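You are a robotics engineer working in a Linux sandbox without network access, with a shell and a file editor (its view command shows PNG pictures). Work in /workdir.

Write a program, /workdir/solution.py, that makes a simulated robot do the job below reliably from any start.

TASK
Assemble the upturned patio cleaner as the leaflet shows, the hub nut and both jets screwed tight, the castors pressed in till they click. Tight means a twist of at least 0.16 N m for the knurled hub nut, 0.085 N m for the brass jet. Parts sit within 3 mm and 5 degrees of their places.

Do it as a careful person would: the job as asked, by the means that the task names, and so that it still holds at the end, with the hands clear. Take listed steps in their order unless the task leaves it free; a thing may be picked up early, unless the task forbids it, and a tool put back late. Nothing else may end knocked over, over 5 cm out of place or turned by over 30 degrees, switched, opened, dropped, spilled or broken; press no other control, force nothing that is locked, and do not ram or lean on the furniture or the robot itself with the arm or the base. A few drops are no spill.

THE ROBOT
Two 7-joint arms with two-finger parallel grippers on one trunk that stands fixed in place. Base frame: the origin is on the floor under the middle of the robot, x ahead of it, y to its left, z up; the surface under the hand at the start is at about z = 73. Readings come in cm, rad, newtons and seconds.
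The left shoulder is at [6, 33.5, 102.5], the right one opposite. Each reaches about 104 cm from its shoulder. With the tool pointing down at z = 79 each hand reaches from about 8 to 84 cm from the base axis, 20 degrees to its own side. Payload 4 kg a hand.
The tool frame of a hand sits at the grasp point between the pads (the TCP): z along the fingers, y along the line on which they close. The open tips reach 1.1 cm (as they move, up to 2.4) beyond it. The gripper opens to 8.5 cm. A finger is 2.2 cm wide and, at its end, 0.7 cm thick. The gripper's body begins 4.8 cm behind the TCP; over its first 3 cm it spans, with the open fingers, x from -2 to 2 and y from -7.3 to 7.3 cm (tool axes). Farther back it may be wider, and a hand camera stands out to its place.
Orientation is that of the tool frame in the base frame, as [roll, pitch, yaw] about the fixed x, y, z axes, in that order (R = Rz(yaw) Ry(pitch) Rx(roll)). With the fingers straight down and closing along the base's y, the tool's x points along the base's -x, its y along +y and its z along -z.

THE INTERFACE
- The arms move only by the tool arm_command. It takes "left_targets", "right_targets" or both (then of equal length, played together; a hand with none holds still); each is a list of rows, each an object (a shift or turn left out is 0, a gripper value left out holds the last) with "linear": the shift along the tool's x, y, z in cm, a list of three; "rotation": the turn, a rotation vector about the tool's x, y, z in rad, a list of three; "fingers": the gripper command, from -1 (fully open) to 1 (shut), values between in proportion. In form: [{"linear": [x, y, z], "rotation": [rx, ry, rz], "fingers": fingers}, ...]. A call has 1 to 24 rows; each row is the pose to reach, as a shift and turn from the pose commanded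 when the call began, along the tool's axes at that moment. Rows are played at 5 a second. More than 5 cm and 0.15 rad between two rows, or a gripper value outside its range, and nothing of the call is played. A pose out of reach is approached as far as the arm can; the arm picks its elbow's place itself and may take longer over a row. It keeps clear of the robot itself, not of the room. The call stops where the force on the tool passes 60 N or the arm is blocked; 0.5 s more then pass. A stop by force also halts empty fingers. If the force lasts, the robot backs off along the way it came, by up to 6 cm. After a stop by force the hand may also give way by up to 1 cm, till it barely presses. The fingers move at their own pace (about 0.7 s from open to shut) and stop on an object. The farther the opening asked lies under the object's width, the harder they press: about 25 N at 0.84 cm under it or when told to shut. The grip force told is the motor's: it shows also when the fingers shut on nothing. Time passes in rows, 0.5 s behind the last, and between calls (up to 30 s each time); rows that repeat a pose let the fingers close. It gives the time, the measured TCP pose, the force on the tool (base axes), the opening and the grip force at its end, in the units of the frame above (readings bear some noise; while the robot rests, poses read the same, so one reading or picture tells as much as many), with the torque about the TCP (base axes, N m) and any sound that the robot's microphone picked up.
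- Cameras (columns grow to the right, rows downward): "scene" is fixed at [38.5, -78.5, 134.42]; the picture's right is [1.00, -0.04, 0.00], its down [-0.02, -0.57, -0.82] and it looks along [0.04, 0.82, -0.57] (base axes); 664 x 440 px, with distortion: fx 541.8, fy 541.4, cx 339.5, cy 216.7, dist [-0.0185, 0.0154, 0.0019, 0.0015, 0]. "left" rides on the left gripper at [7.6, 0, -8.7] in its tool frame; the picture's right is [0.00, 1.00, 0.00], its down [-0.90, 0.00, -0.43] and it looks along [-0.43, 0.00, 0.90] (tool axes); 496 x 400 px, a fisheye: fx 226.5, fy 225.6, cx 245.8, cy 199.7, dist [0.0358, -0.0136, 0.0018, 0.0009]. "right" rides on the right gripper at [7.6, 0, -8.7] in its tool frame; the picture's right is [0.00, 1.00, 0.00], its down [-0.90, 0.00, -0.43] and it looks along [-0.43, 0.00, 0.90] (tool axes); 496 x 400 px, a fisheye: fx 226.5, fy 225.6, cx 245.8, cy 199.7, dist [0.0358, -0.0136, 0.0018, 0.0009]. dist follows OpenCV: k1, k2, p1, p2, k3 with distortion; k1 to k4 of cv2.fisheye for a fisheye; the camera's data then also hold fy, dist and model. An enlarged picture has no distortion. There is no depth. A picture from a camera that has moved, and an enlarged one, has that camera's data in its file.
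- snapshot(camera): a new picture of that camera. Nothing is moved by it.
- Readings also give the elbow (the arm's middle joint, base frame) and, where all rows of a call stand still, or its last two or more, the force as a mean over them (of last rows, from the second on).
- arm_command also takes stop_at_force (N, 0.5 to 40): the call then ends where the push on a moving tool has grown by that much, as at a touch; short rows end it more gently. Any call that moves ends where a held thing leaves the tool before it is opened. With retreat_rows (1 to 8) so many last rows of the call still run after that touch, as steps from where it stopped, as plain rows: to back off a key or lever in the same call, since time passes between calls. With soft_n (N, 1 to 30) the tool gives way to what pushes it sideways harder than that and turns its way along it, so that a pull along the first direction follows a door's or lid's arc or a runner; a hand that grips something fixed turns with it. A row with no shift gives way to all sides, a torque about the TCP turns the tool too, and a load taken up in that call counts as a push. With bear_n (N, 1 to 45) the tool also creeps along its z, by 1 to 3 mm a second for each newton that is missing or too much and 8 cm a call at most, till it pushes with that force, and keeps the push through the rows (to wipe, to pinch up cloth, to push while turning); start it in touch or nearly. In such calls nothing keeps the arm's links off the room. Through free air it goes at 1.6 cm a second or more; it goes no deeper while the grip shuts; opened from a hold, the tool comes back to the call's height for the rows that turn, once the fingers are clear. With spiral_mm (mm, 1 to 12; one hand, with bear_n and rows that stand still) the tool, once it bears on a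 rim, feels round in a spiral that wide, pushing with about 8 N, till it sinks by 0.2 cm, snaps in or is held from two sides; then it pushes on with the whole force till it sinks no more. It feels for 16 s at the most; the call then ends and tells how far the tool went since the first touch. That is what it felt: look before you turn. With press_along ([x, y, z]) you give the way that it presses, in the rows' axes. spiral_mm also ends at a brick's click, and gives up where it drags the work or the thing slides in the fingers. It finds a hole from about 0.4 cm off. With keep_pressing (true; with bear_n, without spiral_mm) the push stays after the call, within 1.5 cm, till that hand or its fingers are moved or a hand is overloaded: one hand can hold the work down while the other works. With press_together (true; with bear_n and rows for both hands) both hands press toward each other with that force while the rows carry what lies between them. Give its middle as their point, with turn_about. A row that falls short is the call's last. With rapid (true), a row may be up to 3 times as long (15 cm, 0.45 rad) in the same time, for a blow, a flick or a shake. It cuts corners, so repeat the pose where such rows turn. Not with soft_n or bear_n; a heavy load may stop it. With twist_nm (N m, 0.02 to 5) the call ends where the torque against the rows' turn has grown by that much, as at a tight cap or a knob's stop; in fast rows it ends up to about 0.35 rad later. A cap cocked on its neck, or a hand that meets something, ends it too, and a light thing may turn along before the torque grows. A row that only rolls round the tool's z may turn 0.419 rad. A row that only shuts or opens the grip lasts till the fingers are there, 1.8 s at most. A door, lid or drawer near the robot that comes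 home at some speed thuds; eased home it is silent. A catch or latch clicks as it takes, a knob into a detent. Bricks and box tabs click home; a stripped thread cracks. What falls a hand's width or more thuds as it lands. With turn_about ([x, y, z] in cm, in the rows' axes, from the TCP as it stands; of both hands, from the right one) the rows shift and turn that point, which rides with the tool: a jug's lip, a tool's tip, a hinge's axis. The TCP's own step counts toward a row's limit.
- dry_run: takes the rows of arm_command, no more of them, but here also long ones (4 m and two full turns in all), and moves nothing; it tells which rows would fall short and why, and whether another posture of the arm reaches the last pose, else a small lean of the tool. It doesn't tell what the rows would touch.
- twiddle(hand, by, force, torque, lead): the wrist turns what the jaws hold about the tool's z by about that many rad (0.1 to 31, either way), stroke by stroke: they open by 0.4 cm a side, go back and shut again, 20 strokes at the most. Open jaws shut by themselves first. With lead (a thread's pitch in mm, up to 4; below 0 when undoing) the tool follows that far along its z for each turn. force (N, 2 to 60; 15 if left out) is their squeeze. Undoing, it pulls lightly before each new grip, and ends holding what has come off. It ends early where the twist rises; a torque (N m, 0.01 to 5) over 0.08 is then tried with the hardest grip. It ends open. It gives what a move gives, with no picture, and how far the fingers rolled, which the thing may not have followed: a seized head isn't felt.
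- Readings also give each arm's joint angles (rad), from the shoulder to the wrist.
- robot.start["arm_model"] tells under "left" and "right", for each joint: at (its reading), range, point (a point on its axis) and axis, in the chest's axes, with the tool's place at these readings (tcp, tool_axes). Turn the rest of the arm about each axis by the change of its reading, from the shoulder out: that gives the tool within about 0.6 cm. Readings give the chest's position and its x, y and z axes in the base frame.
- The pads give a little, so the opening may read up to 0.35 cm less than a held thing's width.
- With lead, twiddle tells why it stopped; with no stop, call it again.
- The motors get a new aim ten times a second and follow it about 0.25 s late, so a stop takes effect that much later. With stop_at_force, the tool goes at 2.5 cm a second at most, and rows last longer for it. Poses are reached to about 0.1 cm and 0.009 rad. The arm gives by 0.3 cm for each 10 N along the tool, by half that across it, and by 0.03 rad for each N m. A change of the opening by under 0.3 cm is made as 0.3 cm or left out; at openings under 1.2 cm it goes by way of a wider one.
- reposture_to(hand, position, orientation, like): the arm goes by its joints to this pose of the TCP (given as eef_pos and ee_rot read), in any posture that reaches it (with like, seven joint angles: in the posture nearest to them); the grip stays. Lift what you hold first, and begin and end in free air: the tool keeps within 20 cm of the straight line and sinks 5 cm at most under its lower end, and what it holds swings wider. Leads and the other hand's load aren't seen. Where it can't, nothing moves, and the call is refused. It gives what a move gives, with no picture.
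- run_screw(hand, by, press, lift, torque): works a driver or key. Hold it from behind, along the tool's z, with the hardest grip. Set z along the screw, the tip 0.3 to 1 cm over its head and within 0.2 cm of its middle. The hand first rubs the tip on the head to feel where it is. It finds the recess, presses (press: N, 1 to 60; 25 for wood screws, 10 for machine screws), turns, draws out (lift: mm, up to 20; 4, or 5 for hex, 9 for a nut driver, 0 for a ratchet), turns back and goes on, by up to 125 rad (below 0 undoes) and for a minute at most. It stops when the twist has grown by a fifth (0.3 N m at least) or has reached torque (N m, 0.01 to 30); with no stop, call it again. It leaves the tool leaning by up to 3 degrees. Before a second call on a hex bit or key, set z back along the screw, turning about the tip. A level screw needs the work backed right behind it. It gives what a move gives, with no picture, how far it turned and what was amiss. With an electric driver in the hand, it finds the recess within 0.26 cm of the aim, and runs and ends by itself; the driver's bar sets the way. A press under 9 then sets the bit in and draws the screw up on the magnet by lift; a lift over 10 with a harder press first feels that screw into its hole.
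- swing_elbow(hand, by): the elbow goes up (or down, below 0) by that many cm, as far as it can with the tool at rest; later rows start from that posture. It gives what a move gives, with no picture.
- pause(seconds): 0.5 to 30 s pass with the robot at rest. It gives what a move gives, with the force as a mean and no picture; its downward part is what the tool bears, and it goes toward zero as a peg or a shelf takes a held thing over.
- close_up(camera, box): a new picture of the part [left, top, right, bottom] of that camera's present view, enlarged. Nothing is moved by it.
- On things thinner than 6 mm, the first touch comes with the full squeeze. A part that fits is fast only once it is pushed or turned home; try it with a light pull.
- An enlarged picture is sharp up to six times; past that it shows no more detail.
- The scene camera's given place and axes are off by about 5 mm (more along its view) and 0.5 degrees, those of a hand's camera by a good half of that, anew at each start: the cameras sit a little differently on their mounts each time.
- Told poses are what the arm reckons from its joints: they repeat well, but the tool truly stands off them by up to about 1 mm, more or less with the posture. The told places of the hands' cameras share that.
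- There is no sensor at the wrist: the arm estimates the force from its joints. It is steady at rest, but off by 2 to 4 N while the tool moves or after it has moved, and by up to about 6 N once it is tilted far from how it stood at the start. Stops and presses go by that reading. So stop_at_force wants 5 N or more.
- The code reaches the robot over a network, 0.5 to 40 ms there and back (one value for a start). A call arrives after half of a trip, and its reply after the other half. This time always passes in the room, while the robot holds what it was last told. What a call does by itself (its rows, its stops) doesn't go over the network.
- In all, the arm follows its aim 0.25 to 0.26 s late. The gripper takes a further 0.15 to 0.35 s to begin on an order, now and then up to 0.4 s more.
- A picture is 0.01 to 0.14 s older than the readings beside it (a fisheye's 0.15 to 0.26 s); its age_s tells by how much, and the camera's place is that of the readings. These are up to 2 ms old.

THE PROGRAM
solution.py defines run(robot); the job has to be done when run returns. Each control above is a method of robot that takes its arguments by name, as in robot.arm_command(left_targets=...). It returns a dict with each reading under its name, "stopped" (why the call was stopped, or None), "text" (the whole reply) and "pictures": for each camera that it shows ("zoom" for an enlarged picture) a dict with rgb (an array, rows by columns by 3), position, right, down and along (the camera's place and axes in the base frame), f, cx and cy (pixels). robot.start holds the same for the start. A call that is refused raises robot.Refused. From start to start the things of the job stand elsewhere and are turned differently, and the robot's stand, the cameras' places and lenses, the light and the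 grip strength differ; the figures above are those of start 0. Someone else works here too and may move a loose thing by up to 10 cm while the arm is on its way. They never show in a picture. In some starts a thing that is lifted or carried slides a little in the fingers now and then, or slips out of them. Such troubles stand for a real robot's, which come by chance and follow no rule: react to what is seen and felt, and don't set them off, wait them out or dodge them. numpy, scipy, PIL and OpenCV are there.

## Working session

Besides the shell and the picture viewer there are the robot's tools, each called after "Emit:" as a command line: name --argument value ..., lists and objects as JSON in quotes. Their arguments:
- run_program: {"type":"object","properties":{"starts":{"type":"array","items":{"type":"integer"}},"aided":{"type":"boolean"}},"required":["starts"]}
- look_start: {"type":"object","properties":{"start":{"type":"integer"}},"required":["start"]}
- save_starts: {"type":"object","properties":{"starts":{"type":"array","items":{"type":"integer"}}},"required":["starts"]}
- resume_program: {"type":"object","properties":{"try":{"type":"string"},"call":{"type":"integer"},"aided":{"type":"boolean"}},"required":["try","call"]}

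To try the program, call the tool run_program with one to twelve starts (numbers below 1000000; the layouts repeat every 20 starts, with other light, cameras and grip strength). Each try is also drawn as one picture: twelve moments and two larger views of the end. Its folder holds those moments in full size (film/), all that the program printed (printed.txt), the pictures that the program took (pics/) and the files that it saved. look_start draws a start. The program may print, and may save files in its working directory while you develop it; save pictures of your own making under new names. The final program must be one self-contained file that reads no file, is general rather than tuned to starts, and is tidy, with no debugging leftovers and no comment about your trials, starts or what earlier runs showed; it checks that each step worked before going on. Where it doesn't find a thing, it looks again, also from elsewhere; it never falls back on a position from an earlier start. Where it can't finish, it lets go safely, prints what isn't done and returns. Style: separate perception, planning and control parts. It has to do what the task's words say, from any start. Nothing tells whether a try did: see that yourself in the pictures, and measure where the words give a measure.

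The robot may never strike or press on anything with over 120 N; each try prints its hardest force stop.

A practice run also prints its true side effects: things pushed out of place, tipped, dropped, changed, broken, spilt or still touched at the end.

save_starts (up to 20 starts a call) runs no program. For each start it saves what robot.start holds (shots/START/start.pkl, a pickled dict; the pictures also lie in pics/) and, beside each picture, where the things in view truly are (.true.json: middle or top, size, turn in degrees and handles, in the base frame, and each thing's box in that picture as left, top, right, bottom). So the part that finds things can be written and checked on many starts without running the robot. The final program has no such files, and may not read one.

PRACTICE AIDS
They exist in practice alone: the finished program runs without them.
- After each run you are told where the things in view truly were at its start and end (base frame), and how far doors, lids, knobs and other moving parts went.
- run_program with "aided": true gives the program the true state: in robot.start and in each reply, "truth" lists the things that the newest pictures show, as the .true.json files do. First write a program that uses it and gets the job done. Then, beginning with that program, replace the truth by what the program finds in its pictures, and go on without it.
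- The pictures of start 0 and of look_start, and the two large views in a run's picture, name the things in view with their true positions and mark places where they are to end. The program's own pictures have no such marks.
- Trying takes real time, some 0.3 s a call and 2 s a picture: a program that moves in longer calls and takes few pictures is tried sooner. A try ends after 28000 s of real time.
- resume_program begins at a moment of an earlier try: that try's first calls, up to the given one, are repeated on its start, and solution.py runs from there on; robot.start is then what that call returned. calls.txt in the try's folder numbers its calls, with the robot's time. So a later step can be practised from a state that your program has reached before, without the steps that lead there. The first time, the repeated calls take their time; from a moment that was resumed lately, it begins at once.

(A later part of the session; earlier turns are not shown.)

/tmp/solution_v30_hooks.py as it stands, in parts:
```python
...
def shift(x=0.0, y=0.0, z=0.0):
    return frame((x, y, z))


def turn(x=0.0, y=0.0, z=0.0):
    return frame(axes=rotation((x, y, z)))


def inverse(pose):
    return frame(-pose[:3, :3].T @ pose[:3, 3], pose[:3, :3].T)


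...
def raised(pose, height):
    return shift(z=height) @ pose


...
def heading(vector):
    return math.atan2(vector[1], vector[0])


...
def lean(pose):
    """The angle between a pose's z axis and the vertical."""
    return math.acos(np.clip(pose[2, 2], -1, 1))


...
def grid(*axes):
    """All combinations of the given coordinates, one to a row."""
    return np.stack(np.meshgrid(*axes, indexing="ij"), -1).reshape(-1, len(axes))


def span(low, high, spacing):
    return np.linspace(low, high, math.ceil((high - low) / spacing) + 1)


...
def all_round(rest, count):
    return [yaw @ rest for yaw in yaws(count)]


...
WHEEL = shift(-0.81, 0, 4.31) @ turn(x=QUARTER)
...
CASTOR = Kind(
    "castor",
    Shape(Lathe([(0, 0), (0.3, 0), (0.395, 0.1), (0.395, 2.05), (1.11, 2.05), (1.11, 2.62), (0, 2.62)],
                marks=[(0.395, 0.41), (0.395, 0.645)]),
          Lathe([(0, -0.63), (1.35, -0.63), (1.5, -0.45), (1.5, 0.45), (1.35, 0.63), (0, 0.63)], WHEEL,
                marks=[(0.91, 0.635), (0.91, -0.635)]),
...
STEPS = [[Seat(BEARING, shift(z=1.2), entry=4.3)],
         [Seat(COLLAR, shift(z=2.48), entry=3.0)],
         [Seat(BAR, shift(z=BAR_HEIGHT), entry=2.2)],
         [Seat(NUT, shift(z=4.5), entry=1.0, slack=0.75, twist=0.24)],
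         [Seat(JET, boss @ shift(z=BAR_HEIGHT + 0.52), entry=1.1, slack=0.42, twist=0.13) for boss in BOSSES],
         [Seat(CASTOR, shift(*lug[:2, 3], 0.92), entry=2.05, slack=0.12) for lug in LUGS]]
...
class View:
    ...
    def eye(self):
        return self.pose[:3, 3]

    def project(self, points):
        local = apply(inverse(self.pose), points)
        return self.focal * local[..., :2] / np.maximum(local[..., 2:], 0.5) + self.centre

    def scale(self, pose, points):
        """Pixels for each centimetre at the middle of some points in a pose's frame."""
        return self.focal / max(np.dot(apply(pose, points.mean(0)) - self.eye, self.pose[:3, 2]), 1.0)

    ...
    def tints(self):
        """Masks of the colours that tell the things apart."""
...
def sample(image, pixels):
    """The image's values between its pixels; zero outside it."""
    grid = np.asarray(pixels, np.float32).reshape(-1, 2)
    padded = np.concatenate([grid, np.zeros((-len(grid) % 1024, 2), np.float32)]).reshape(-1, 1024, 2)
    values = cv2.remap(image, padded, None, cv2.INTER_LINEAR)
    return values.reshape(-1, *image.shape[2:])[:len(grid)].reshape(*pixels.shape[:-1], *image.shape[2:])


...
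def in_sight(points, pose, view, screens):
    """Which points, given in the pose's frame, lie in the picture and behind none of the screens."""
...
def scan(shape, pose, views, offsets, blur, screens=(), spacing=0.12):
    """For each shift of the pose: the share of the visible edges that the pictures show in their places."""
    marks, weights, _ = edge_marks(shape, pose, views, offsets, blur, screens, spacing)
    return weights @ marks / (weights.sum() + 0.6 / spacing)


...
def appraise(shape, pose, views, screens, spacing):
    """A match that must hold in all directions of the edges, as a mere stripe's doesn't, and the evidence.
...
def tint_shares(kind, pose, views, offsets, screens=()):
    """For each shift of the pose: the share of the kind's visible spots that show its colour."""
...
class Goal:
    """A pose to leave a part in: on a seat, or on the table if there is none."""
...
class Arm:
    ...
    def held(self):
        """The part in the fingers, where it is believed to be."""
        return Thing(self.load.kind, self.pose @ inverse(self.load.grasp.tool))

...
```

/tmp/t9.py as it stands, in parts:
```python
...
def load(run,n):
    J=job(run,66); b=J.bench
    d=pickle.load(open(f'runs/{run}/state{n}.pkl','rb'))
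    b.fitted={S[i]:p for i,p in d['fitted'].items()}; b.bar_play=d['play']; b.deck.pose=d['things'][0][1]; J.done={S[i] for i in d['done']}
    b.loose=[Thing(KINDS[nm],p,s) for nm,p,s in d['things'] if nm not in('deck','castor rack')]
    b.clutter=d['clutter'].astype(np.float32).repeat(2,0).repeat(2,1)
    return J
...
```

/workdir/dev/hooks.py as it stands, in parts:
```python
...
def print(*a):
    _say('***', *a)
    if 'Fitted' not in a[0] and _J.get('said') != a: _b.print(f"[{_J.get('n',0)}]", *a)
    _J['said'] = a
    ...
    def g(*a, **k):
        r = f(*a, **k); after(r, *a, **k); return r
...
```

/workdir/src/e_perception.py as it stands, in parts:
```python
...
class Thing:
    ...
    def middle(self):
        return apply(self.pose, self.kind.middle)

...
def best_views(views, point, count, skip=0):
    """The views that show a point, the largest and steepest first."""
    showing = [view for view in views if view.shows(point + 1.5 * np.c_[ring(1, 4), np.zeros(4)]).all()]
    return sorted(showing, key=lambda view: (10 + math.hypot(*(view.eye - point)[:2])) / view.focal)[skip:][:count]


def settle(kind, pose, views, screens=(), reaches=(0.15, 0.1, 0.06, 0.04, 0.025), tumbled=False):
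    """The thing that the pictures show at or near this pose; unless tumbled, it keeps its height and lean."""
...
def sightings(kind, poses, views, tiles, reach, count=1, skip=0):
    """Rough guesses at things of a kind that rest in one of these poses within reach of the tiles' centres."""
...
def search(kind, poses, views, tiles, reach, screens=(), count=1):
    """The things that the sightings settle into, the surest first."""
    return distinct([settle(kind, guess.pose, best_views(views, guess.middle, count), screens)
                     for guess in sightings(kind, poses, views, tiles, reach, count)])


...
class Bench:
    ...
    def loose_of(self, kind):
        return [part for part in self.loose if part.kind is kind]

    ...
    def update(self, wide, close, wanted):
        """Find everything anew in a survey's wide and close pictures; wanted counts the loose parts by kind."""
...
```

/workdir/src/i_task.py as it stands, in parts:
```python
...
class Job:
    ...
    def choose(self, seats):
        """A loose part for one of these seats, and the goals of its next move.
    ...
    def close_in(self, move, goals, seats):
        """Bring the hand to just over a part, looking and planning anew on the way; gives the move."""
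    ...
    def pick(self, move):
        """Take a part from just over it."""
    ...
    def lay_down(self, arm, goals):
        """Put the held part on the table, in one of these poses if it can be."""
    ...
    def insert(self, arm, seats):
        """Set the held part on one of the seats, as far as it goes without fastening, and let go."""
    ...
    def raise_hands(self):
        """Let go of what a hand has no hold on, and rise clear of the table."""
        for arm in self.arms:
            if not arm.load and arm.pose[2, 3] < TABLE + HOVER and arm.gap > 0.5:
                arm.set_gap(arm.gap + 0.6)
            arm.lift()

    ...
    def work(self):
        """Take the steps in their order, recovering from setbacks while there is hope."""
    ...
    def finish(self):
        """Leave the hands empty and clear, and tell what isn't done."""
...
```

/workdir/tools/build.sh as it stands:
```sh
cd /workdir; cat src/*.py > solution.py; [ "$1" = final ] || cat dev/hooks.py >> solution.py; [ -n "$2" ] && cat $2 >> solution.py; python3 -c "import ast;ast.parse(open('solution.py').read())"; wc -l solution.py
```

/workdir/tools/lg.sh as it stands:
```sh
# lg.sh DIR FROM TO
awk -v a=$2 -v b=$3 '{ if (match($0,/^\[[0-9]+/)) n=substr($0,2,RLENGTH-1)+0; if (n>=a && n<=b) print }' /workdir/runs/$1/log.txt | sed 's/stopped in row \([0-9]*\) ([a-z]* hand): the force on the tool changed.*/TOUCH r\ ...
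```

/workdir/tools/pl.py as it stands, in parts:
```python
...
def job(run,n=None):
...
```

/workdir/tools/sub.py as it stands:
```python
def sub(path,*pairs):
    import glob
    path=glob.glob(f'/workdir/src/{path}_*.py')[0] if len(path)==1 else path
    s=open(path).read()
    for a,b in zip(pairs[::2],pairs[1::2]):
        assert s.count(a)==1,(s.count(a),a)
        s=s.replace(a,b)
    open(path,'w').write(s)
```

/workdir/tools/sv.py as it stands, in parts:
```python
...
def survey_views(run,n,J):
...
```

```bash
cd /workdir; cat tools/sv.py; cat /tmp/t16.py | head -30; ls runs/053_start170/pics | grep png | tr '\n' ' '; sed -n '735,800p' runs/053_start170/calls.txt | awk '{printf "%s:%s ", $1, substr($4,1,3)}'
```

```text
# offline survey on the pictures of a run: sv.py RUN N
import sys; sys.path.insert(0,'/workdir/tools')
from pl import *
import json,cv2
def survey_views(run,n,J):
    ns=sorted(int(f.split('bench')[1][:-4]) for f in glob.glob(f'/workdir/runs/{run}/bench*.pkl')); k=min(range(len(ns)),key=lambda i:abs(ns[i]-n))
    gs=[]
    for f in sorted(glob.glob(f'/workdir/runs/{run}/pics/*_zoom.json'),key=lambda f:int(f.split('/')[-1].split('_')[0])):
        j=json.load(open(f)); j['file']=f[:-5]+'.png'
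        if gs and np.linalg.norm(np.subtract(gs[-1][0]['position'],j['position']))<.3: gs[-1].append(j)
        else: gs.append([j])
    gs=[g[-5:] for g in gs if len(g)>=5 and g[0]['position'][2]>106 and abs(g[0]['along'][0]+.43)<.02][8*k:8*k+8]
    for g in gs:
        for j in g: j['rgb']=cv2.imread(j['file'])[:,:,::-1]
    wide,close=[],[]
    for g in gs:
        arm=J.arms[0] if g[0]['position'][1]>1 else J.arms[1]
        tool=pointing_down(np.array(g[0]['position'])-(7.6,0,8.7),math.pi)
        V=[View(j,arm.mount,[apply(tool,c) for c in hand_corners(8.5)],arm.gains) for j in g]; wide.append(V[0]); close+=V[1:]
    return wide,close
if __name__=='__main__':
  for a in sys.argv[1:]:
    run,n=a.split(':'); n=int(n); J=job(run,n); b=J.bench; wide,close=survey_views(run,n,J); t=time.time()
    old=list(b.loose); missing=[s.kind for st in STEPS for s in st if s not in b.fitted]
    b.update(wide,close,{k:missing.count(k) for k in missing})
    print(a,len(wide),f'{time.time()-t:.0f}s deck {b.deck.score:.2f}',' '.join(f"{p.kind.name.split()[-1]} {p.score:.2f}"+('' if any(o.kind is p.kind and o.away(p.middle)<.5 for o in old) else f' NEW{p.middle}') for p in b.loose), 'LOST',[(o.kind.name,o.middle,round(o.score,2)) for o in old if not any(o.kind is p.kind and o.away(p.middle)<.5 for p in b.loose)])
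import sys; sys.path.insert(0,'/workdir/tools')
from vw import *
def wides(run,J):
    out=[]
    fs=sorted(glob.glob(f'/workdir/runs/{run}/pics/*_zoom.json'),key=lambda f:int(f.split('/')[-1].split('_')[0]))
    for f in fs[:60]:
        j=json.load(open(f))
        if j['f']<400 and j['position'][2]>104 and len(out)<8:
            j['rgb']=cv2.imread(f[:-5]+'.png')[:,:,::-1]; a=J.arms[0 if j['position'][1]>0 else 1]
            T=pointing_down((j['position'][0]-7.6,j['position'][1],98),math.pi)
            out.append(View(j,a.mount,[apply(T,c) for c in hand_corners(OPEN)],a.gains))
    return out
if __name__=='__main__':
    ims=[]
    src=open('/workdir/src/e_perception.py').read(); i=src.index('def find_clutter'); k=src.index('    free, heights = standing == 0')
    body=src[i:k].replace('def find_clutter','def fc').replace('    standing = cv2.morphologyEx(standing, cv2.MORPH_OPEN','    raw=carved(np.ones(len(cells)), 0.2, covered); raw2=carved(np.ones(len(cells)), 0.7, covered)\n    standing = cv2.morphologyEx(standing, cv2.MORPH_OPEN')+'    return raw,raw2,standing\n'
    exec(body,M.__dict__)
    for run in sys.argv[1:]:
        J=job(run); V=wides(run,J); raw,raw2,st=M.fc(V,J.bench.things)
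        im=np.dstack([st,raw2,raw])*255
        ims.append(cv2.resize(np.ascontiguousarray(im[30:205][::-1,::-1][:,20:-30]),None,fx=2.5,fy=2.5,interpolation=0))
    cv2.imwrite('/tmp/m.png',np.vstack([np.hstack(ims[i:i+2]) for i in range(0,len(ims),2)]))
773_zoom.png 778_zoom.png 783_zoom.png 793_zoom.png 794_zoom.png 795_zoom.png 796_zoom.png 797_zoom.png 800_zoom.png 801_zoom.png 802_zoom.png 803_zoom.png 804_zoom.png 807_zoom.png 808_zoom.png 809_zoom.png 810_zoom.png 811_zoom.png 814_zoom.png 815_zoom.png 816_zoom.png 817_zoom.png 818_zoom.png 825_zoom.png 826_zoom.png 827_zoom.png 828_zoom.png 829_zoom.png 832_zoom.png 833_zoom.png 834_zoom.png 835_zoom.png 836_zoom.png 839_zoom.png 840_zoom.png 841_zoom.png 842_zoom.png 843_zoom.png 846_zoom.png 847_zoom.png 848_zoom.png 849_zoom.png 850_zoom.png 735:arm 736:arm 737:arm 738:rep 739:rep 740:arm 741:pau 742:clo 743:clo 744:clo 745:clo 746:clo 747:rep 748:pau 749:clo 750:clo 751:clo 752:clo 753:clo 754:rep 755:pau 756:clo 757:clo 758:clo 759:clo 760:clo 761:rep 762:pau 763:clo 764:clo 765:clo 766:clo 767:clo 768:rep 769:rep 770:rep 771:rep 772:arm 773:pau 774:clo 775:clo 776:clo 777:clo 778:clo 779:rep 780:pau 781:clo 782:clo 783:clo 784:clo 785:clo 786:rep 787:pau 788:clo 789:clo 790:clo 791:clo 792:clo 793:rep 794:pau 795:clo 796:clo 797:clo 798:clo 799:clo 
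```

```bash
cd /workdir; cp runs/050_start170/pics/000_* runs/053_start170/pics/; python3 - <<'EOF'
import sys; sys.path.insert(0,'tools')
from sub import sub
sub('c','''    perches=all_round(shift(z=0.15), 24), rolls=tuple(np.arange(12) * math.pi / 6),
''','''    perches=all_round(shift(z=0.15), 24), rolls=tuple(np.arange(12) * math.pi / 6),
    falls=all_round(shift(z=1.5) @ turn(y=math.pi + 0.25) @ shift(*-WHEEL[:3, 3]), 24),
''')
sub('g','''                cost = 0.8 + 2 * max(0.7 - hold, 0) + 3 * skew + 0.1 * abs(offset) + tilt ** 2
''','''                lever = abs(x[np.concatenate(touches)].mean() - x.mean())
                cost = 0.8 + 2 * max(0.7 - hold, 0) + 3 * skew + 0.1 * abs(offset) + 0.4 * lever + tilt ** 2
''')
EOF
python3 tools/sv.py 053_start170:799; cat > /tmp/t20.py <<'EOF'
import sys; sys.path.insert(0,'/workdir/tools')
from sv import *
J=job('053_start170',799); wide,close=survey_views('053_start170',799,J)
P=np.array([40.2,24.7,75.]); ims=[]
for v in best_views(close,P,4):
    u=v.project(P[None])[0].astype(int); r=int(4*v.scale(np.eye(4),P[None])); im=np.pad(v.rgb[:,:,::-1],((r,r),(r,r),(0,0)))[u[1]:u[1]+2*r,u[0]:u[0]+2*r]; ims.append(cv2.resize(im,(300,300)))
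cv2.imwrite('/tmp/m.png',np.hstack(ims))
EOF
python3 /tmp/t20.py
```

```text
053_start170:799 8 58s deck 0.52 castor 0.63 LOST []
```

View /tmp/m.png

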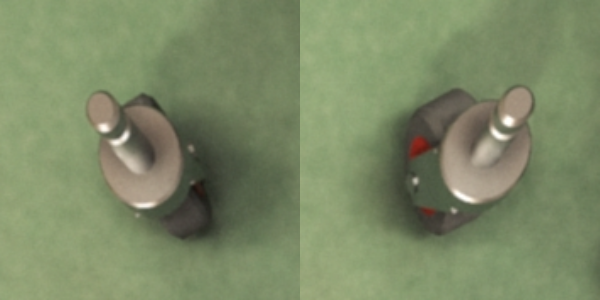

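```bash
cd /workdir; cat > /tmp/t21.py <<'EOF'
import sys; sys.path.insert(0,'/workdir/tools')
from sv import *
J=job('053_start170',799); wide,close=survey_views('053_start170',799,J)
P=np.array([40.2,24.7,73.])
for v in best_views(close,P,4):
    offs=grid(span(-2,2,.2),span(-2,2,.2),[0.])
    G=[]
    for r in CASTOR.falls:
        pose=shift(*P)@r; s=scan(CASTOR.shape,pose,[v],offs,0.16,spacing=.33); G.append((s.max(),shift(*offs[s.argmax()])@pose))
    G.sort(key=lambda g:-g[0])
    for s,p in G[:4]:
        t=settle(CASTOR,p,[v]); print(round(s,2),'tint',tint_shares(CASTOR,p,[v],np.zeros((1,3))),tint_shares(CASTOR,t.pose,[v],np.zeros((1,3))),'vis',in_sight(CASTOR.spots,t.pose,v,[t.screen]).sum(),round(t.score,2),np.round(appraise(CASTOR.shape,t.pose,[v],(),.16),2),t.middle,round(math.degrees(lean(t.pose))),round(math.degrees(heading(t.pose[:3,0]))))
    around = grid(*[span(-4.5, 4.5, 0.25)] * 2, [1.2]); print('red',sample(v.tints['red'],v.project(P+around)).sum())
print([ (g.middle,round(g.score,2)) for k in (0,1) for g in sightings(CASTOR,CASTOR.falls,close,[np.array([39,24,73.])],3.0,skip=k)])
EOF
python3 /tmp/t21.py
```

```text
0.66 tint [0.] [0.] vis 3 0.0 [0.55 7.37] [40.04 24.64 75.83] 169 -155
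0.64 tint [0.] [0.] vis 3 0.0 [0.55 7.37] [40.04 24.64 75.83] 169 -155
0.62 tint [0.] [0.] vis 3 0.0 [0.55 7.39] [40.04 24.64 75.83] 169 -155
0.54 tint [0.] [0.] vis 3 0.0 [0.42 2.42] [39.87 24.8  75.85] 168 -126
red 0
0.67 tint [1.] [1.] vis 3 0.58 [0.58 9.87] [40.11 24.63 75.86] 169 -156
0.63 tint [0.5] [1.] vis 3 0.58 [0.58 9.87] [40.11 24.62 75.85] 169 -156
0.62 tint [0.] [1.] vis 3 0.58 [0.58 9.86] [40.11 24.63 75.86] 169 -156
0.61 tint [0.] [0.] vis 4 0.0 [0.37 1.14] [40.08 24.66 75.91] 168 -126
red 4
[(array([40.12, 24.67, 75.91]), np.float64(0.65)), (array([39.94, 24.64, 75.91]), np.float64(0.65)), (array([39.94, 24.8 , 75.91]), np.float64(0.49)), (array([40.3 , 24.7 , 75.91]), np.float64(0.46))]
```

```bash
cd /workdir; ls runs/053_start170/state*; cat > /tmp/body2.py <<'EOF'
def body(job):
    job.stale = True
    try: job.work()
    finally: job.finish()
EOF
python3 tools/res.py 053_start170 799 /tmp/body2.py
```

```text
runs/053_start170/state723.pkl
2803 solution.py
```

Emit:
resume_program --try "053_start170" --call 799 --aided true

```text
start 170: the program ran to its end; ended at 2037 s after 449 calls; force stops 0; side effects: none; picture: runs/054_start170/film.png
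truly, at the start (base frame, cm): patio cleaner deck middle [48.0, 8.5, 75.9], turned -90.0 degrees; ball bearing middle [53.3, 29.1, 73.6], turned 139.0 degrees; seal collar middle [29.0, 11.8, 73.4], turned 55.0 degrees; spray bar middle [39.8, 32.3, 73.6], turned -24.0 degrees; knurled hub nut middle [31.8, 4.9, 73.7], turned -57.0 degrees; castor middle [63.1, 12.3, 74.0], turned 86.0 degrees; castor middle [40.8, 23.2, 74.0], turned -2.0 degrees; castor middle [31.6, 18.5, 74.0], turned 113.0 degrees; castor middle [58.2, -17.6, 74.0], turned -117.0 degrees; brass jet middle [44.3, -5.3, 73.8], turned 104.0 degrees; brass jet middle [63.3, -2.1, 73.8], turned -115.0 degrees; cup seal middle [49.8, -23.8, 73.4], turned -90.0 degrees; hollow dowel middle [56.5, -24.0, 73.6], turned -90.0 degrees; cup seal middle [42.9, -24.1, 73.4], turned -90.0 degrees; seal retainer middle [49.7, -30.4, 73.5], turned -90.0 degrees; hollow dowel middle [56.5, -30.5, 73.6], turned -90.0 degrees
truly, at the end (base frame, cm): patio cleaner deck middle [47.9, 7.9, 75.9], turned -90.0 degrees; ball bearing middle [47.9, 7.9, 74.8], turned 119.0 degrees; seal collar middle [47.9, 7.9, 75.9], turned 72.0 degrees; spray bar middle [47.9, 7.9, 76.9], turned -91.0 degrees; knurled hub nut middle [47.9, 7.9, 78.3], turned -27.0 degrees; castor middle [38.0, 17.2, 76.9], turned -91.0 degrees; castor middle [57.8, 17.2, 76.9], turned -91.0 degrees; castor middle [38.0, -2.6, 76.9], turned -91.0 degrees; castor middle [57.8, -2.6, 76.9], turned -90.0 degrees; brass jet middle [48.0, 15.7, 77.9], turned 178.0 degrees; brass jet middle [47.8, 0.1, 77.9], turned -15.0 degrees; alloy pump head middle [36.0, -47.0, 75.5], turned -90.0 degrees; brown mailer right front ear middle [31.4, 51.0,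 73.2], turned to -0.0 degrees (shut 90.0, open 0.0); brown mailer right outer wall middle [38.7, 49.9, 73.2], turned to 0.0 degrees (shut 90.0, open 0.0); brown mailer right wall top middle [38.7, 46.8, 73.2], turned to -0.1 degrees (shut 90.0, open 0.0); brown mailer right inner wall middle [38.7, 43.7, 73.2], turned to -0.0 degrees (shut 90.0, open 0.0)
truly, parts that move: brown mailer right inner wall turns from 90 (shut) to 0 (open) degrees: -0 at the start, -0.1 to -0 on the way, -0 at the end; brown mailer right wall top turns from 90 (shut) to 0 (open) degrees: -0 at the start, -0.1 to -0 on the way, -0.1 at the end; brown mailer right outer wall turns from 90 (shut) to 0 (open) degrees: -0 at the start, -0 to 0.1 on the way, 0 at the end; brown mailer right back ear turns from 90 (shut) to 0 (open) degrees: 0 at the start, 0 to 0 on the way, -0 at the end; brown mailer right front ear turns from 90 (shut) to 0 (open) degrees: -0 at the start, -0 to -0 on the way, -0 at the end; brown mailer front wall turns from 90 (shut) to 0 (open) degrees: 0.1 at the start, 0.1 to 0.1 on the way, 0.1 at the end; brown mailer right lid wing turns from 90 (shut) to 0 (open) degrees: -0 at the start, -0 to -0 on the way, -0 at the end
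[872] Setback: the castor left the fingers
[1111] Setback: the castor left the fingers
[1248] The patio cleaner is assembled.
```

```bash
cd /workdir; sh tools/lg.sh 054_start170 800 1250 170 | grep "CHOOSE\|part \|Setback\|TRUE castor\|^ castor\|left the tool\|Fitted" | cut -c1-170; ls runs/053_start170/pics | wc -l
```

```text
[800] TRUE castor [63.1 12.3 74. ] 86.0 tilt 92
[800] TRUE castor [34.5 41.4 74.2] 121.0 tilt 90
[800] TRUE castor [38. -2.6 76.9] -90.0 tilt 0
[800] TRUE castor [57.9 -2.5 76.9] -89.0 tilt 0
 castor rack 47.2,-8.1,74.1 -0 lean 1 s0.92 
 castor 34.5,41.5,73.6 -56 lean 86 s0.63 
 castor 63.0,12.3,73.9 -94 lean 94 s0.62
[857] CHOOSE castor [63.05 12.27 73.92] left cost 3.43 w3.00 grasp 0.56 spare 1.4 pick tilt 6u camyaw -4 place tilt 5u camyaw 90 [64.6 18.1 74.07] STOPOVER
[864] part castor s0.77 lean 92 [63.04 12.26 73.93] [-0.01 -0.01 0.01 -0.01 -0.02 0. ]
[868] part castor s0.68 lean 93 [63.05 12.28 73.95] [ 0.01 0.02 0.02 0. 0.01 -0. ]
[872] TRUE castor [62.8 16.6 74.6] 43.0 tilt 102
[872] {} [64.46, 12.6, 83.07] F [0.9, -0.2, -1.8] gap 0.0 stopped in row 5 (left hand): the held thing left the tool; the commanded pose is now the measured one
[872] *** Setback: the castor left the fingers
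 castor rack 47.2,-8.1,74.1 -0 lean 1 s0.92 
 castor 34.4,41.2,74.3 -58 lean 90 s0.64 
 castor 62.8,16.5,74.2 -155 lean 102 s0.56
[949] CHOOSE castor [34.38 41.22 74.32] right cost 5.24 w3.00 grasp 1.20 spare 1.4 pick tilt 29u camyaw 32 place tilt 27u camyaw 3 [39.1 27.4 74.07] STOPOVER
[958] part castor s0.72 lean 90 [34.6 41.44 74.24] [ 0.23 0.22 -0.07 0.01 0. -0.02]
[962] part castor s0.65 lean 89 [34.55 41.42 74.07] [-0.05 -0.03 -0.18 -0.02 -0.02 -0. ]
[970] TRUE castor [42. 28.1 74. ] 90.0 tilt 92
[971] CHOOSE castor [42. 28. 73.93] left cost 2.80 w3.00 grasp 1.00 spare 1.4 pick tilt 45d camyaw -5 place tilt 47u camyaw -90 [57.67 17.79 73.94] seat
[981] part castor s0.80 lean 93 [41.86 28.07 73.92] [-0.15 0.07 -0.02 -0.02 0.02 0. ]
[985] part castor s0.78 lean 93 [41.81 28.07 73.92] [-0.05 0. -0. 0. -0. -0. ]
[1004] TRUE castor [58.4 17.9 77. ] 0.0 tilt 0
[1021] TRUE castor [58.2 17.4 77. ] -45.0 tilt 1
[1022] TRUE castor [57.8 17.2 77.1] -90.0 tilt 1
[1042] *** Fitted: castor
[1042] CHOOSE castor [62.82 16.5 74.23] left cost 13.58 w1.83 grasp 1.44 spare 1.4 pick tilt 0d camyaw -158 place tilt 0d camyaw -68 [65.1 19.25 74.64] STOPOVER
[1046] part castor s0.50 lean 102 [62.87 16.54 74.28] [ 0.05 0.05 0.05 0.03 0.01 -0. ]
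[1050] part castor s0.60 lean 103 [62.84 16.49 74.44] [-0.03 -0.05 0.16 -0.01 0.02 0. ]
[1058] TRUE castor [63. 25. 74.6] 22.0 tilt 103
[1059] CHOOSE castor [63. 25. 74.61] left cost 7.76 w5.95 grasp 0.90 spare 1.4 pick tilt 0u camyaw -68 place tilt 40u camyaw -68 [40.23 23.95 74.66] STOPOVER
[1064] part castor s0.66 lean 104 [62.94 24.95 74.54] [-0.06 -0.05 -0.07 -0.01 0.03 0. ]
[1068] part castor s0.66 lean 104 [62.97 24.96 74.51] [ 0.04 0.01 -0.03 0. 0. 0. ]
[1078] TRUE castor [42.6 26.3 74. ] 95.0 tilt 93
[1079] CHOOSE castor [43. 25. 74.05] left cost 5.57 w3.00 grasp 0.40 spare 1.4 pick tilt 5d camyaw -173 place tilt 5d camyaw -150 [40.79 24.03 74.07] STOPOVER
[1085] part castor s0.72 lean 93 [42.5 26.36 73.94] [-0.5 1.36 -0.11 -0.01 0.02 -0.04]
[1089] part castor s0.64 lean 93 [42.52 26.34 73.95] [ 0.02 -0.02 0.01 -0. -0.01 -0. ]
[1097] TRUE castor [43. 26. 74.] 120.0 tilt 92
[1098] CHOOSE castor [43. 26. 73.93] left cost 4.51 w3.00 grasp 0.40 spare 1.4 pick tilt 5d camyaw -150 place tilt 5d camyaw 0 [45.9 26.6 74.07] STOPOVER
[1102] part castor s0.72 lean 93 [42.9 25.95 73.92] [-0.1 -0.06 -0.02 -0.02 0.01 0. ]
[1106] part castor s0.65 lean 92 [42.95 25.95 73.95] [ 0.05 0.01 0.03 0. -0.01 0. ]
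[1111] TRUE castor [48.3 33.3 74.1] 172.0 tilt 95
[1111] reposture_to {} [43.64, 26.7, 83.05] F [1.0, 2.0, -0.4] gap 0.0 stopped (left hand): the held thing left the tool; the commanded pose is now the measured one
[1111] *** Setback: the castor left the fingers
 castor rack 47.2,-8.1,74.1 -0 lean 1 s0.92 
 castor 48.2,33.4,73.9 -7 lean 93 s0.68
[1178] CHOOSE castor [48.24 33.36 73.95] right cost 3.58 w3.00 grasp 1.25 spare 1.4 pick tilt 45u camyaw 89 place tilt 48d camyaw 135 [38.12 17.83 73.9 ] seat
[1183] part castor s0.76 lean 92 [48.31 33.42 74.01] [ 0.08 0.06 0.06 -0.02 -0. 0.01]
[1187] part castor s0.65 lean 93 [48.28 33.41 74.02] [-0.03 -0.02 0.01 0.01 0.03 0. ]
[1208] TRUE castor [37.6 17.4 77. ] -134.0 tilt 0
[1225] TRUE castor [38. 17.2 77. ] -91.0 tilt 0
[1245] *** Fitted: castor
92
```

```bash
cd /workdir; cat > /tmp/cnt3.py <<'EOF'
import glob,re,collections,numpy as np
C=collections.defaultdict(lambda:[0,collections.Counter()]); S=collections.Counter(); runs=0; dbl=[]
for f in sorted(glob.glob('runs/0[3-5]*_start*/log.txt')):
    L=open(f).read().split('\n')
    if '040_' in f or len(L)<200: continue
    runs+=1
    idx=[i for i,l in enumerate(L) if 'CHOOSE' in l]; prev=''
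    for i,j in zip(idx,idx[1:]+[len(L)]):
        l=L[i]
        if 'SLIDE' in l: continue
        m=re.search(r'CHOOSE (.*?) \[.* cost ([\d.]+) w',l); seg=L[i+1:j]
        sb=[re.sub(r'castor|brass jet|ball bearing|hub nut|blue collar|spray bar|left|right','',s.split('Setback: ')[1])[:28] for s in seg if 'Setback: ' in s]
        kind='STOP' if 'STOPOVER' in l else 'seat'
        if kind=='STOP' and not sb:
            S[m[1]]+=1
            if prev==m[1]: dbl.append((f[5:-8],l[1:5],m[1],m[2]))
        prev=m[1] if kind=='STOP' and not sb else ''
        key=(kind,min(int(float(m[2])),9)); C[key][0]+=1; C[key][1].update(sb[:1])
for k in sorted(C): print(k,C[k][0],dict(C[k][1].most_common(4)))
print(runs,S,len(dbl),dbl[-12:])
EOF
python3 /tmp/cnt3.py
```

```text
('STOP', 2) 35 {'the   the fingers': 2, 'something lies where the  wa': 2, "the  isn't where it was seen": 1}
('STOP', 3) 112 {'the  lies otherwise than pla': 5, 'the   the fingers': 2, "the  isn't where it was seen": 1}
('STOP', 4) 51 {"the  isn't where it was seen": 2, 'the   the fingers': 1, 'the  hand was stopped: stopp': 1}
('STOP', 5) 24 {'the  lies otherwise than pla': 3, 'the  hand was stopped: stopp': 2, "the  isn't where it was seen": 1, "the  doesn't look the same t": 1}
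('STOP', 6) 14 {'the  hand was stopped: stopp': 1, 'the   the fingers': 1}
('STOP', 7) 1 {'the  lies otherwise than pla': 1}
('STOP', 9) 9 {'the  lies otherwise than pla': 1}
('seat', 0) 110 {'drop': 8, 'the fingers missed the ': 2, 'the   the fingers': 2, 'the  lies otherwise than pla': 1}
('seat', 1) 273 {'drop': 27, 'the   the fingers': 10, "the  isn't where it was seen": 8, 'no  is to be seen': 5}
('seat', 2) 335 {'drop': 19, 'no  is to be seen': 13, 'the   the fingers': 11, "the  doesn't sit ": 6}
('seat', 3) 66 {'the   the fingers': 4, 'drop': 2, "the  isn't where it was seen": 2, 'no  is to be seen': 1}
('seat', 4) 15 {"the  can't be fitted as it i": 1, 'drop': 1, 'the  lies otherwise than pla': 1, "the  isn't where it was seen": 1}
('seat', 9) 1 {"the  doesn't look the same t": 1}
72 Counter({'castor': 135, 'brass jet': 70, 'hub nut': 10, 'ball bearing': 1, 'spray bar': 1, 'blue collar': 1}) 12 [('035_start85', '609 ', 'hub nut', '12.33'), ('035_start85', '639 ', 'hub nut', '5.21'), ('036_start90', '555 ', 'hub nut', '11.73'), ('036_start90', '575 ', 'hub nut', '5.05'), ('036_start91', '1767', 'castor', '6.15'), ('036_start91', '1789', 'castor', '6.12'), ('037_start100', '536 ', 'castor', '3.88'), ('037_start100', '646 ', 'castor', '3.64'), ('037_start104', '739 ', 'castor', '3.94'), ('042_start130', '752 ', 'castor', '3.71'), ('046_start136', '637 ', 'castor', '2.95'), ('046_start150', '1171', 'castor', '4.37')]
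```

```bash
cd /workdir; cat > /tmp/body2.py <<'EOF'
def body(job):
    b = job.bench
    def take():
        seats = STEPS[5]
        move, goals = job.choose(seats); move = job.close_in(move, goals, seats); job.pick(move); return move
    def attempt(f):
        try: f(); print('ok')
        except Setback as s: print('Setback', s, s.changed); job.raise_hands(); job.stale = s.changed
    m = take(); other = max(b.loose_of(CASTOR), key=lambda p: p.middle[0] - 3 * abs(p.middle[1] + 23)); b.loose.remove(other)
    goals = [Goal(shift(*(other.middle - m.part.middle) * (1, 1, 0)) @ m.part.pose)]
    attempt(lambda: job.lay_down(m.arm, goals)); b.loose.append(other)
    attempt(job.empty_hands)
    m = take(); g = m.arm.load.grasp
    g.tool = inverse(raised(m.arm.held.pose, 2.2)) @ m.arm.pose
    attempt(job.empty_hands)
EOF
python3 tools/res.py 050_start167 480 /tmp/body2.py
```

```text
2814 solution.py
```

Emit:
resume_program --try "050_start167" --call 480 --aided true

```text
start 167: the program ran to its end; ended at 1076 s after 50 calls; force stops 0; side effects: none; picture: runs/055_start167/film.png
truly, at the start (base frame, cm): patio cleaner deck middle [44.5, 1.1, 75.9], turned -179.0 degrees; ball bearing middle [52.2, 17.9, 73.6], turned 92.0 degrees; seal collar middle [41.2, 18.2, 73.4], turned -121.0 degrees; spray bar middle [35.2, 24.5, 73.6], turned 177.0 degrees; knurled hub nut middle [26.0, -16.7, 73.7], turned -24.0 degrees; castor middle [45.3, -23.4, 74.0], turned -26.0 degrees; castor middle [48.3, -14.8, 74.0], turned -98.0 degrees; castor middle [25.7, -0.5, 74.0], turned -34.0 degrees; castor middle [56.5, -26.5, 74.0], turned -149.0 degrees; brass jet middle [33.3, -13.4, 73.8], turned 110.0 degrees; brass jet middle [26.9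, -27.1, 73.8], turned 54.0 degrees; leaflet middle [72.6, 1.2, 86.3], turned -98.0 degrees; grease tin middle [48.5, 32.3, 73.8], turned -75.0 degrees; cup seal middle [44.8, -33.8, 73.4], turned -90.0 degrees; hollow dowel middle [51.5, -34.0, 73.6], turned -90.0 degrees; cup seal middle [37.9, -34.1, 73.4], turned -90.0 degrees
truly, at the end (base frame, cm): patio cleaner deck middle [44.2, 1.0, 75.9], turned 175.0 degrees; ball bearing middle [44.2, 1.1, 74.8], turned 91.0 degrees; seal collar middle [44.3, 1.0, 75.9], turned -142.0 degrees; spray bar middle [44.2, 1.0, 76.9], turned 172.0 degrees; knurled hub nut middle [44.2, 1.0, 78.3], turned -2.0 degrees; castor middle [37.2, 19.0, 74.0], turned 31.0 degrees; castor middle [25.7, -0.5, 74.0], turned -34.0 degrees; brass jet middle [52.0, 0.0, 77.9], turned 80.0 degrees; brass jet middle [36.5, 2.1, 77.9], turned -145.0 degrees; brown mailer right inner wall middle [33.7, 33.7, 73.1], turned to -0.0 degrees (shut 90.0, open 0.0); grease tin middle [48.5, 32.3, 73.8], turned -75.0 degrees; brown mailer right wall top middle [33.7, 36.7, 73.1], turned to -0.0 degrees (shut 90.0, open 0.0); brown mailer right outer wall middle [33.7, 39.9, 73.1], turned to -0.0 degrees (shut 90.0, open 0.0); brown mailer right back ear middle [41.0, 41.0, 73.1], turned to 0.0 degrees (shut 90.0, open 0.0); brown mailer right lid wing middle [48.4, 41.8, 73.1], turned to 0.0 degrees (shut 90.0, open 0.0); brown mailer right front ear middle [26.4, 41.0, 73.1], turned to -0.0 degrees (shut 90.0, open 0.0)
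truly, parts that move: brown mailer right inner wall turns from 90 (shut) to 0 (open) degrees: -0 at the start, -0 to -0 on the way, -0 at the end; brown mailer right wall top turns from 90 (shut) to 0 (open) degrees: -0 at the start, -0 to -0 on the way, -0 at the end; brown mailer right outer wall turns from 90 (shut) to 0 (open) degrees: -0 at the start, -0 to -0 on the way, -0 at the end; brown mailer right back ear turns from 90 (shut) to 0 (open) degrees: 0 at the start, 0 to 0 on the way, 0 at the end; brown mailer right front ear turns from 90 (shut) to 0 (open) degrees: -0 at the start, -0 to -0 on the way, -0 at the end; brown mailer right lid wing turns from 90 (shut) to 0 (open) degrees: 0 at the start, 0 to 0 on the way, 0 at the end; brown mailer front wall turns from 90 (shut) to 0 (open) degrees: 0 at the start, 0 to 0 on the way, 0 at the end; brown mailer back wall turns from 90 (shut) to 0 (open) degrees: -0 at the start, -0 to -0 on the way, -0 at the end
[498] Setback something lies where the castor was to go False
[507] ok
[528] Setback the castor had swung in the fingers True
```

```bash
cd /workdir; python3 tools/lint.py; sh tools/build.sh; rm -rf /tmp/src_v31; cp -r src /tmp/src_v31
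```

```text
unused arg edges eye
unused arg edges eye
['# Geometry', '# Solids', "# What the things look like (cm; z runs up from each part's lowest face as it is fitted)", '# Perception: matching shapes to pictures', '# Perception: finding the things', '# Planning', '# Control', '# The job', '    # Getting about', '    # Looking', '    # Handling', '    # The steps']
2787 solution.py
```

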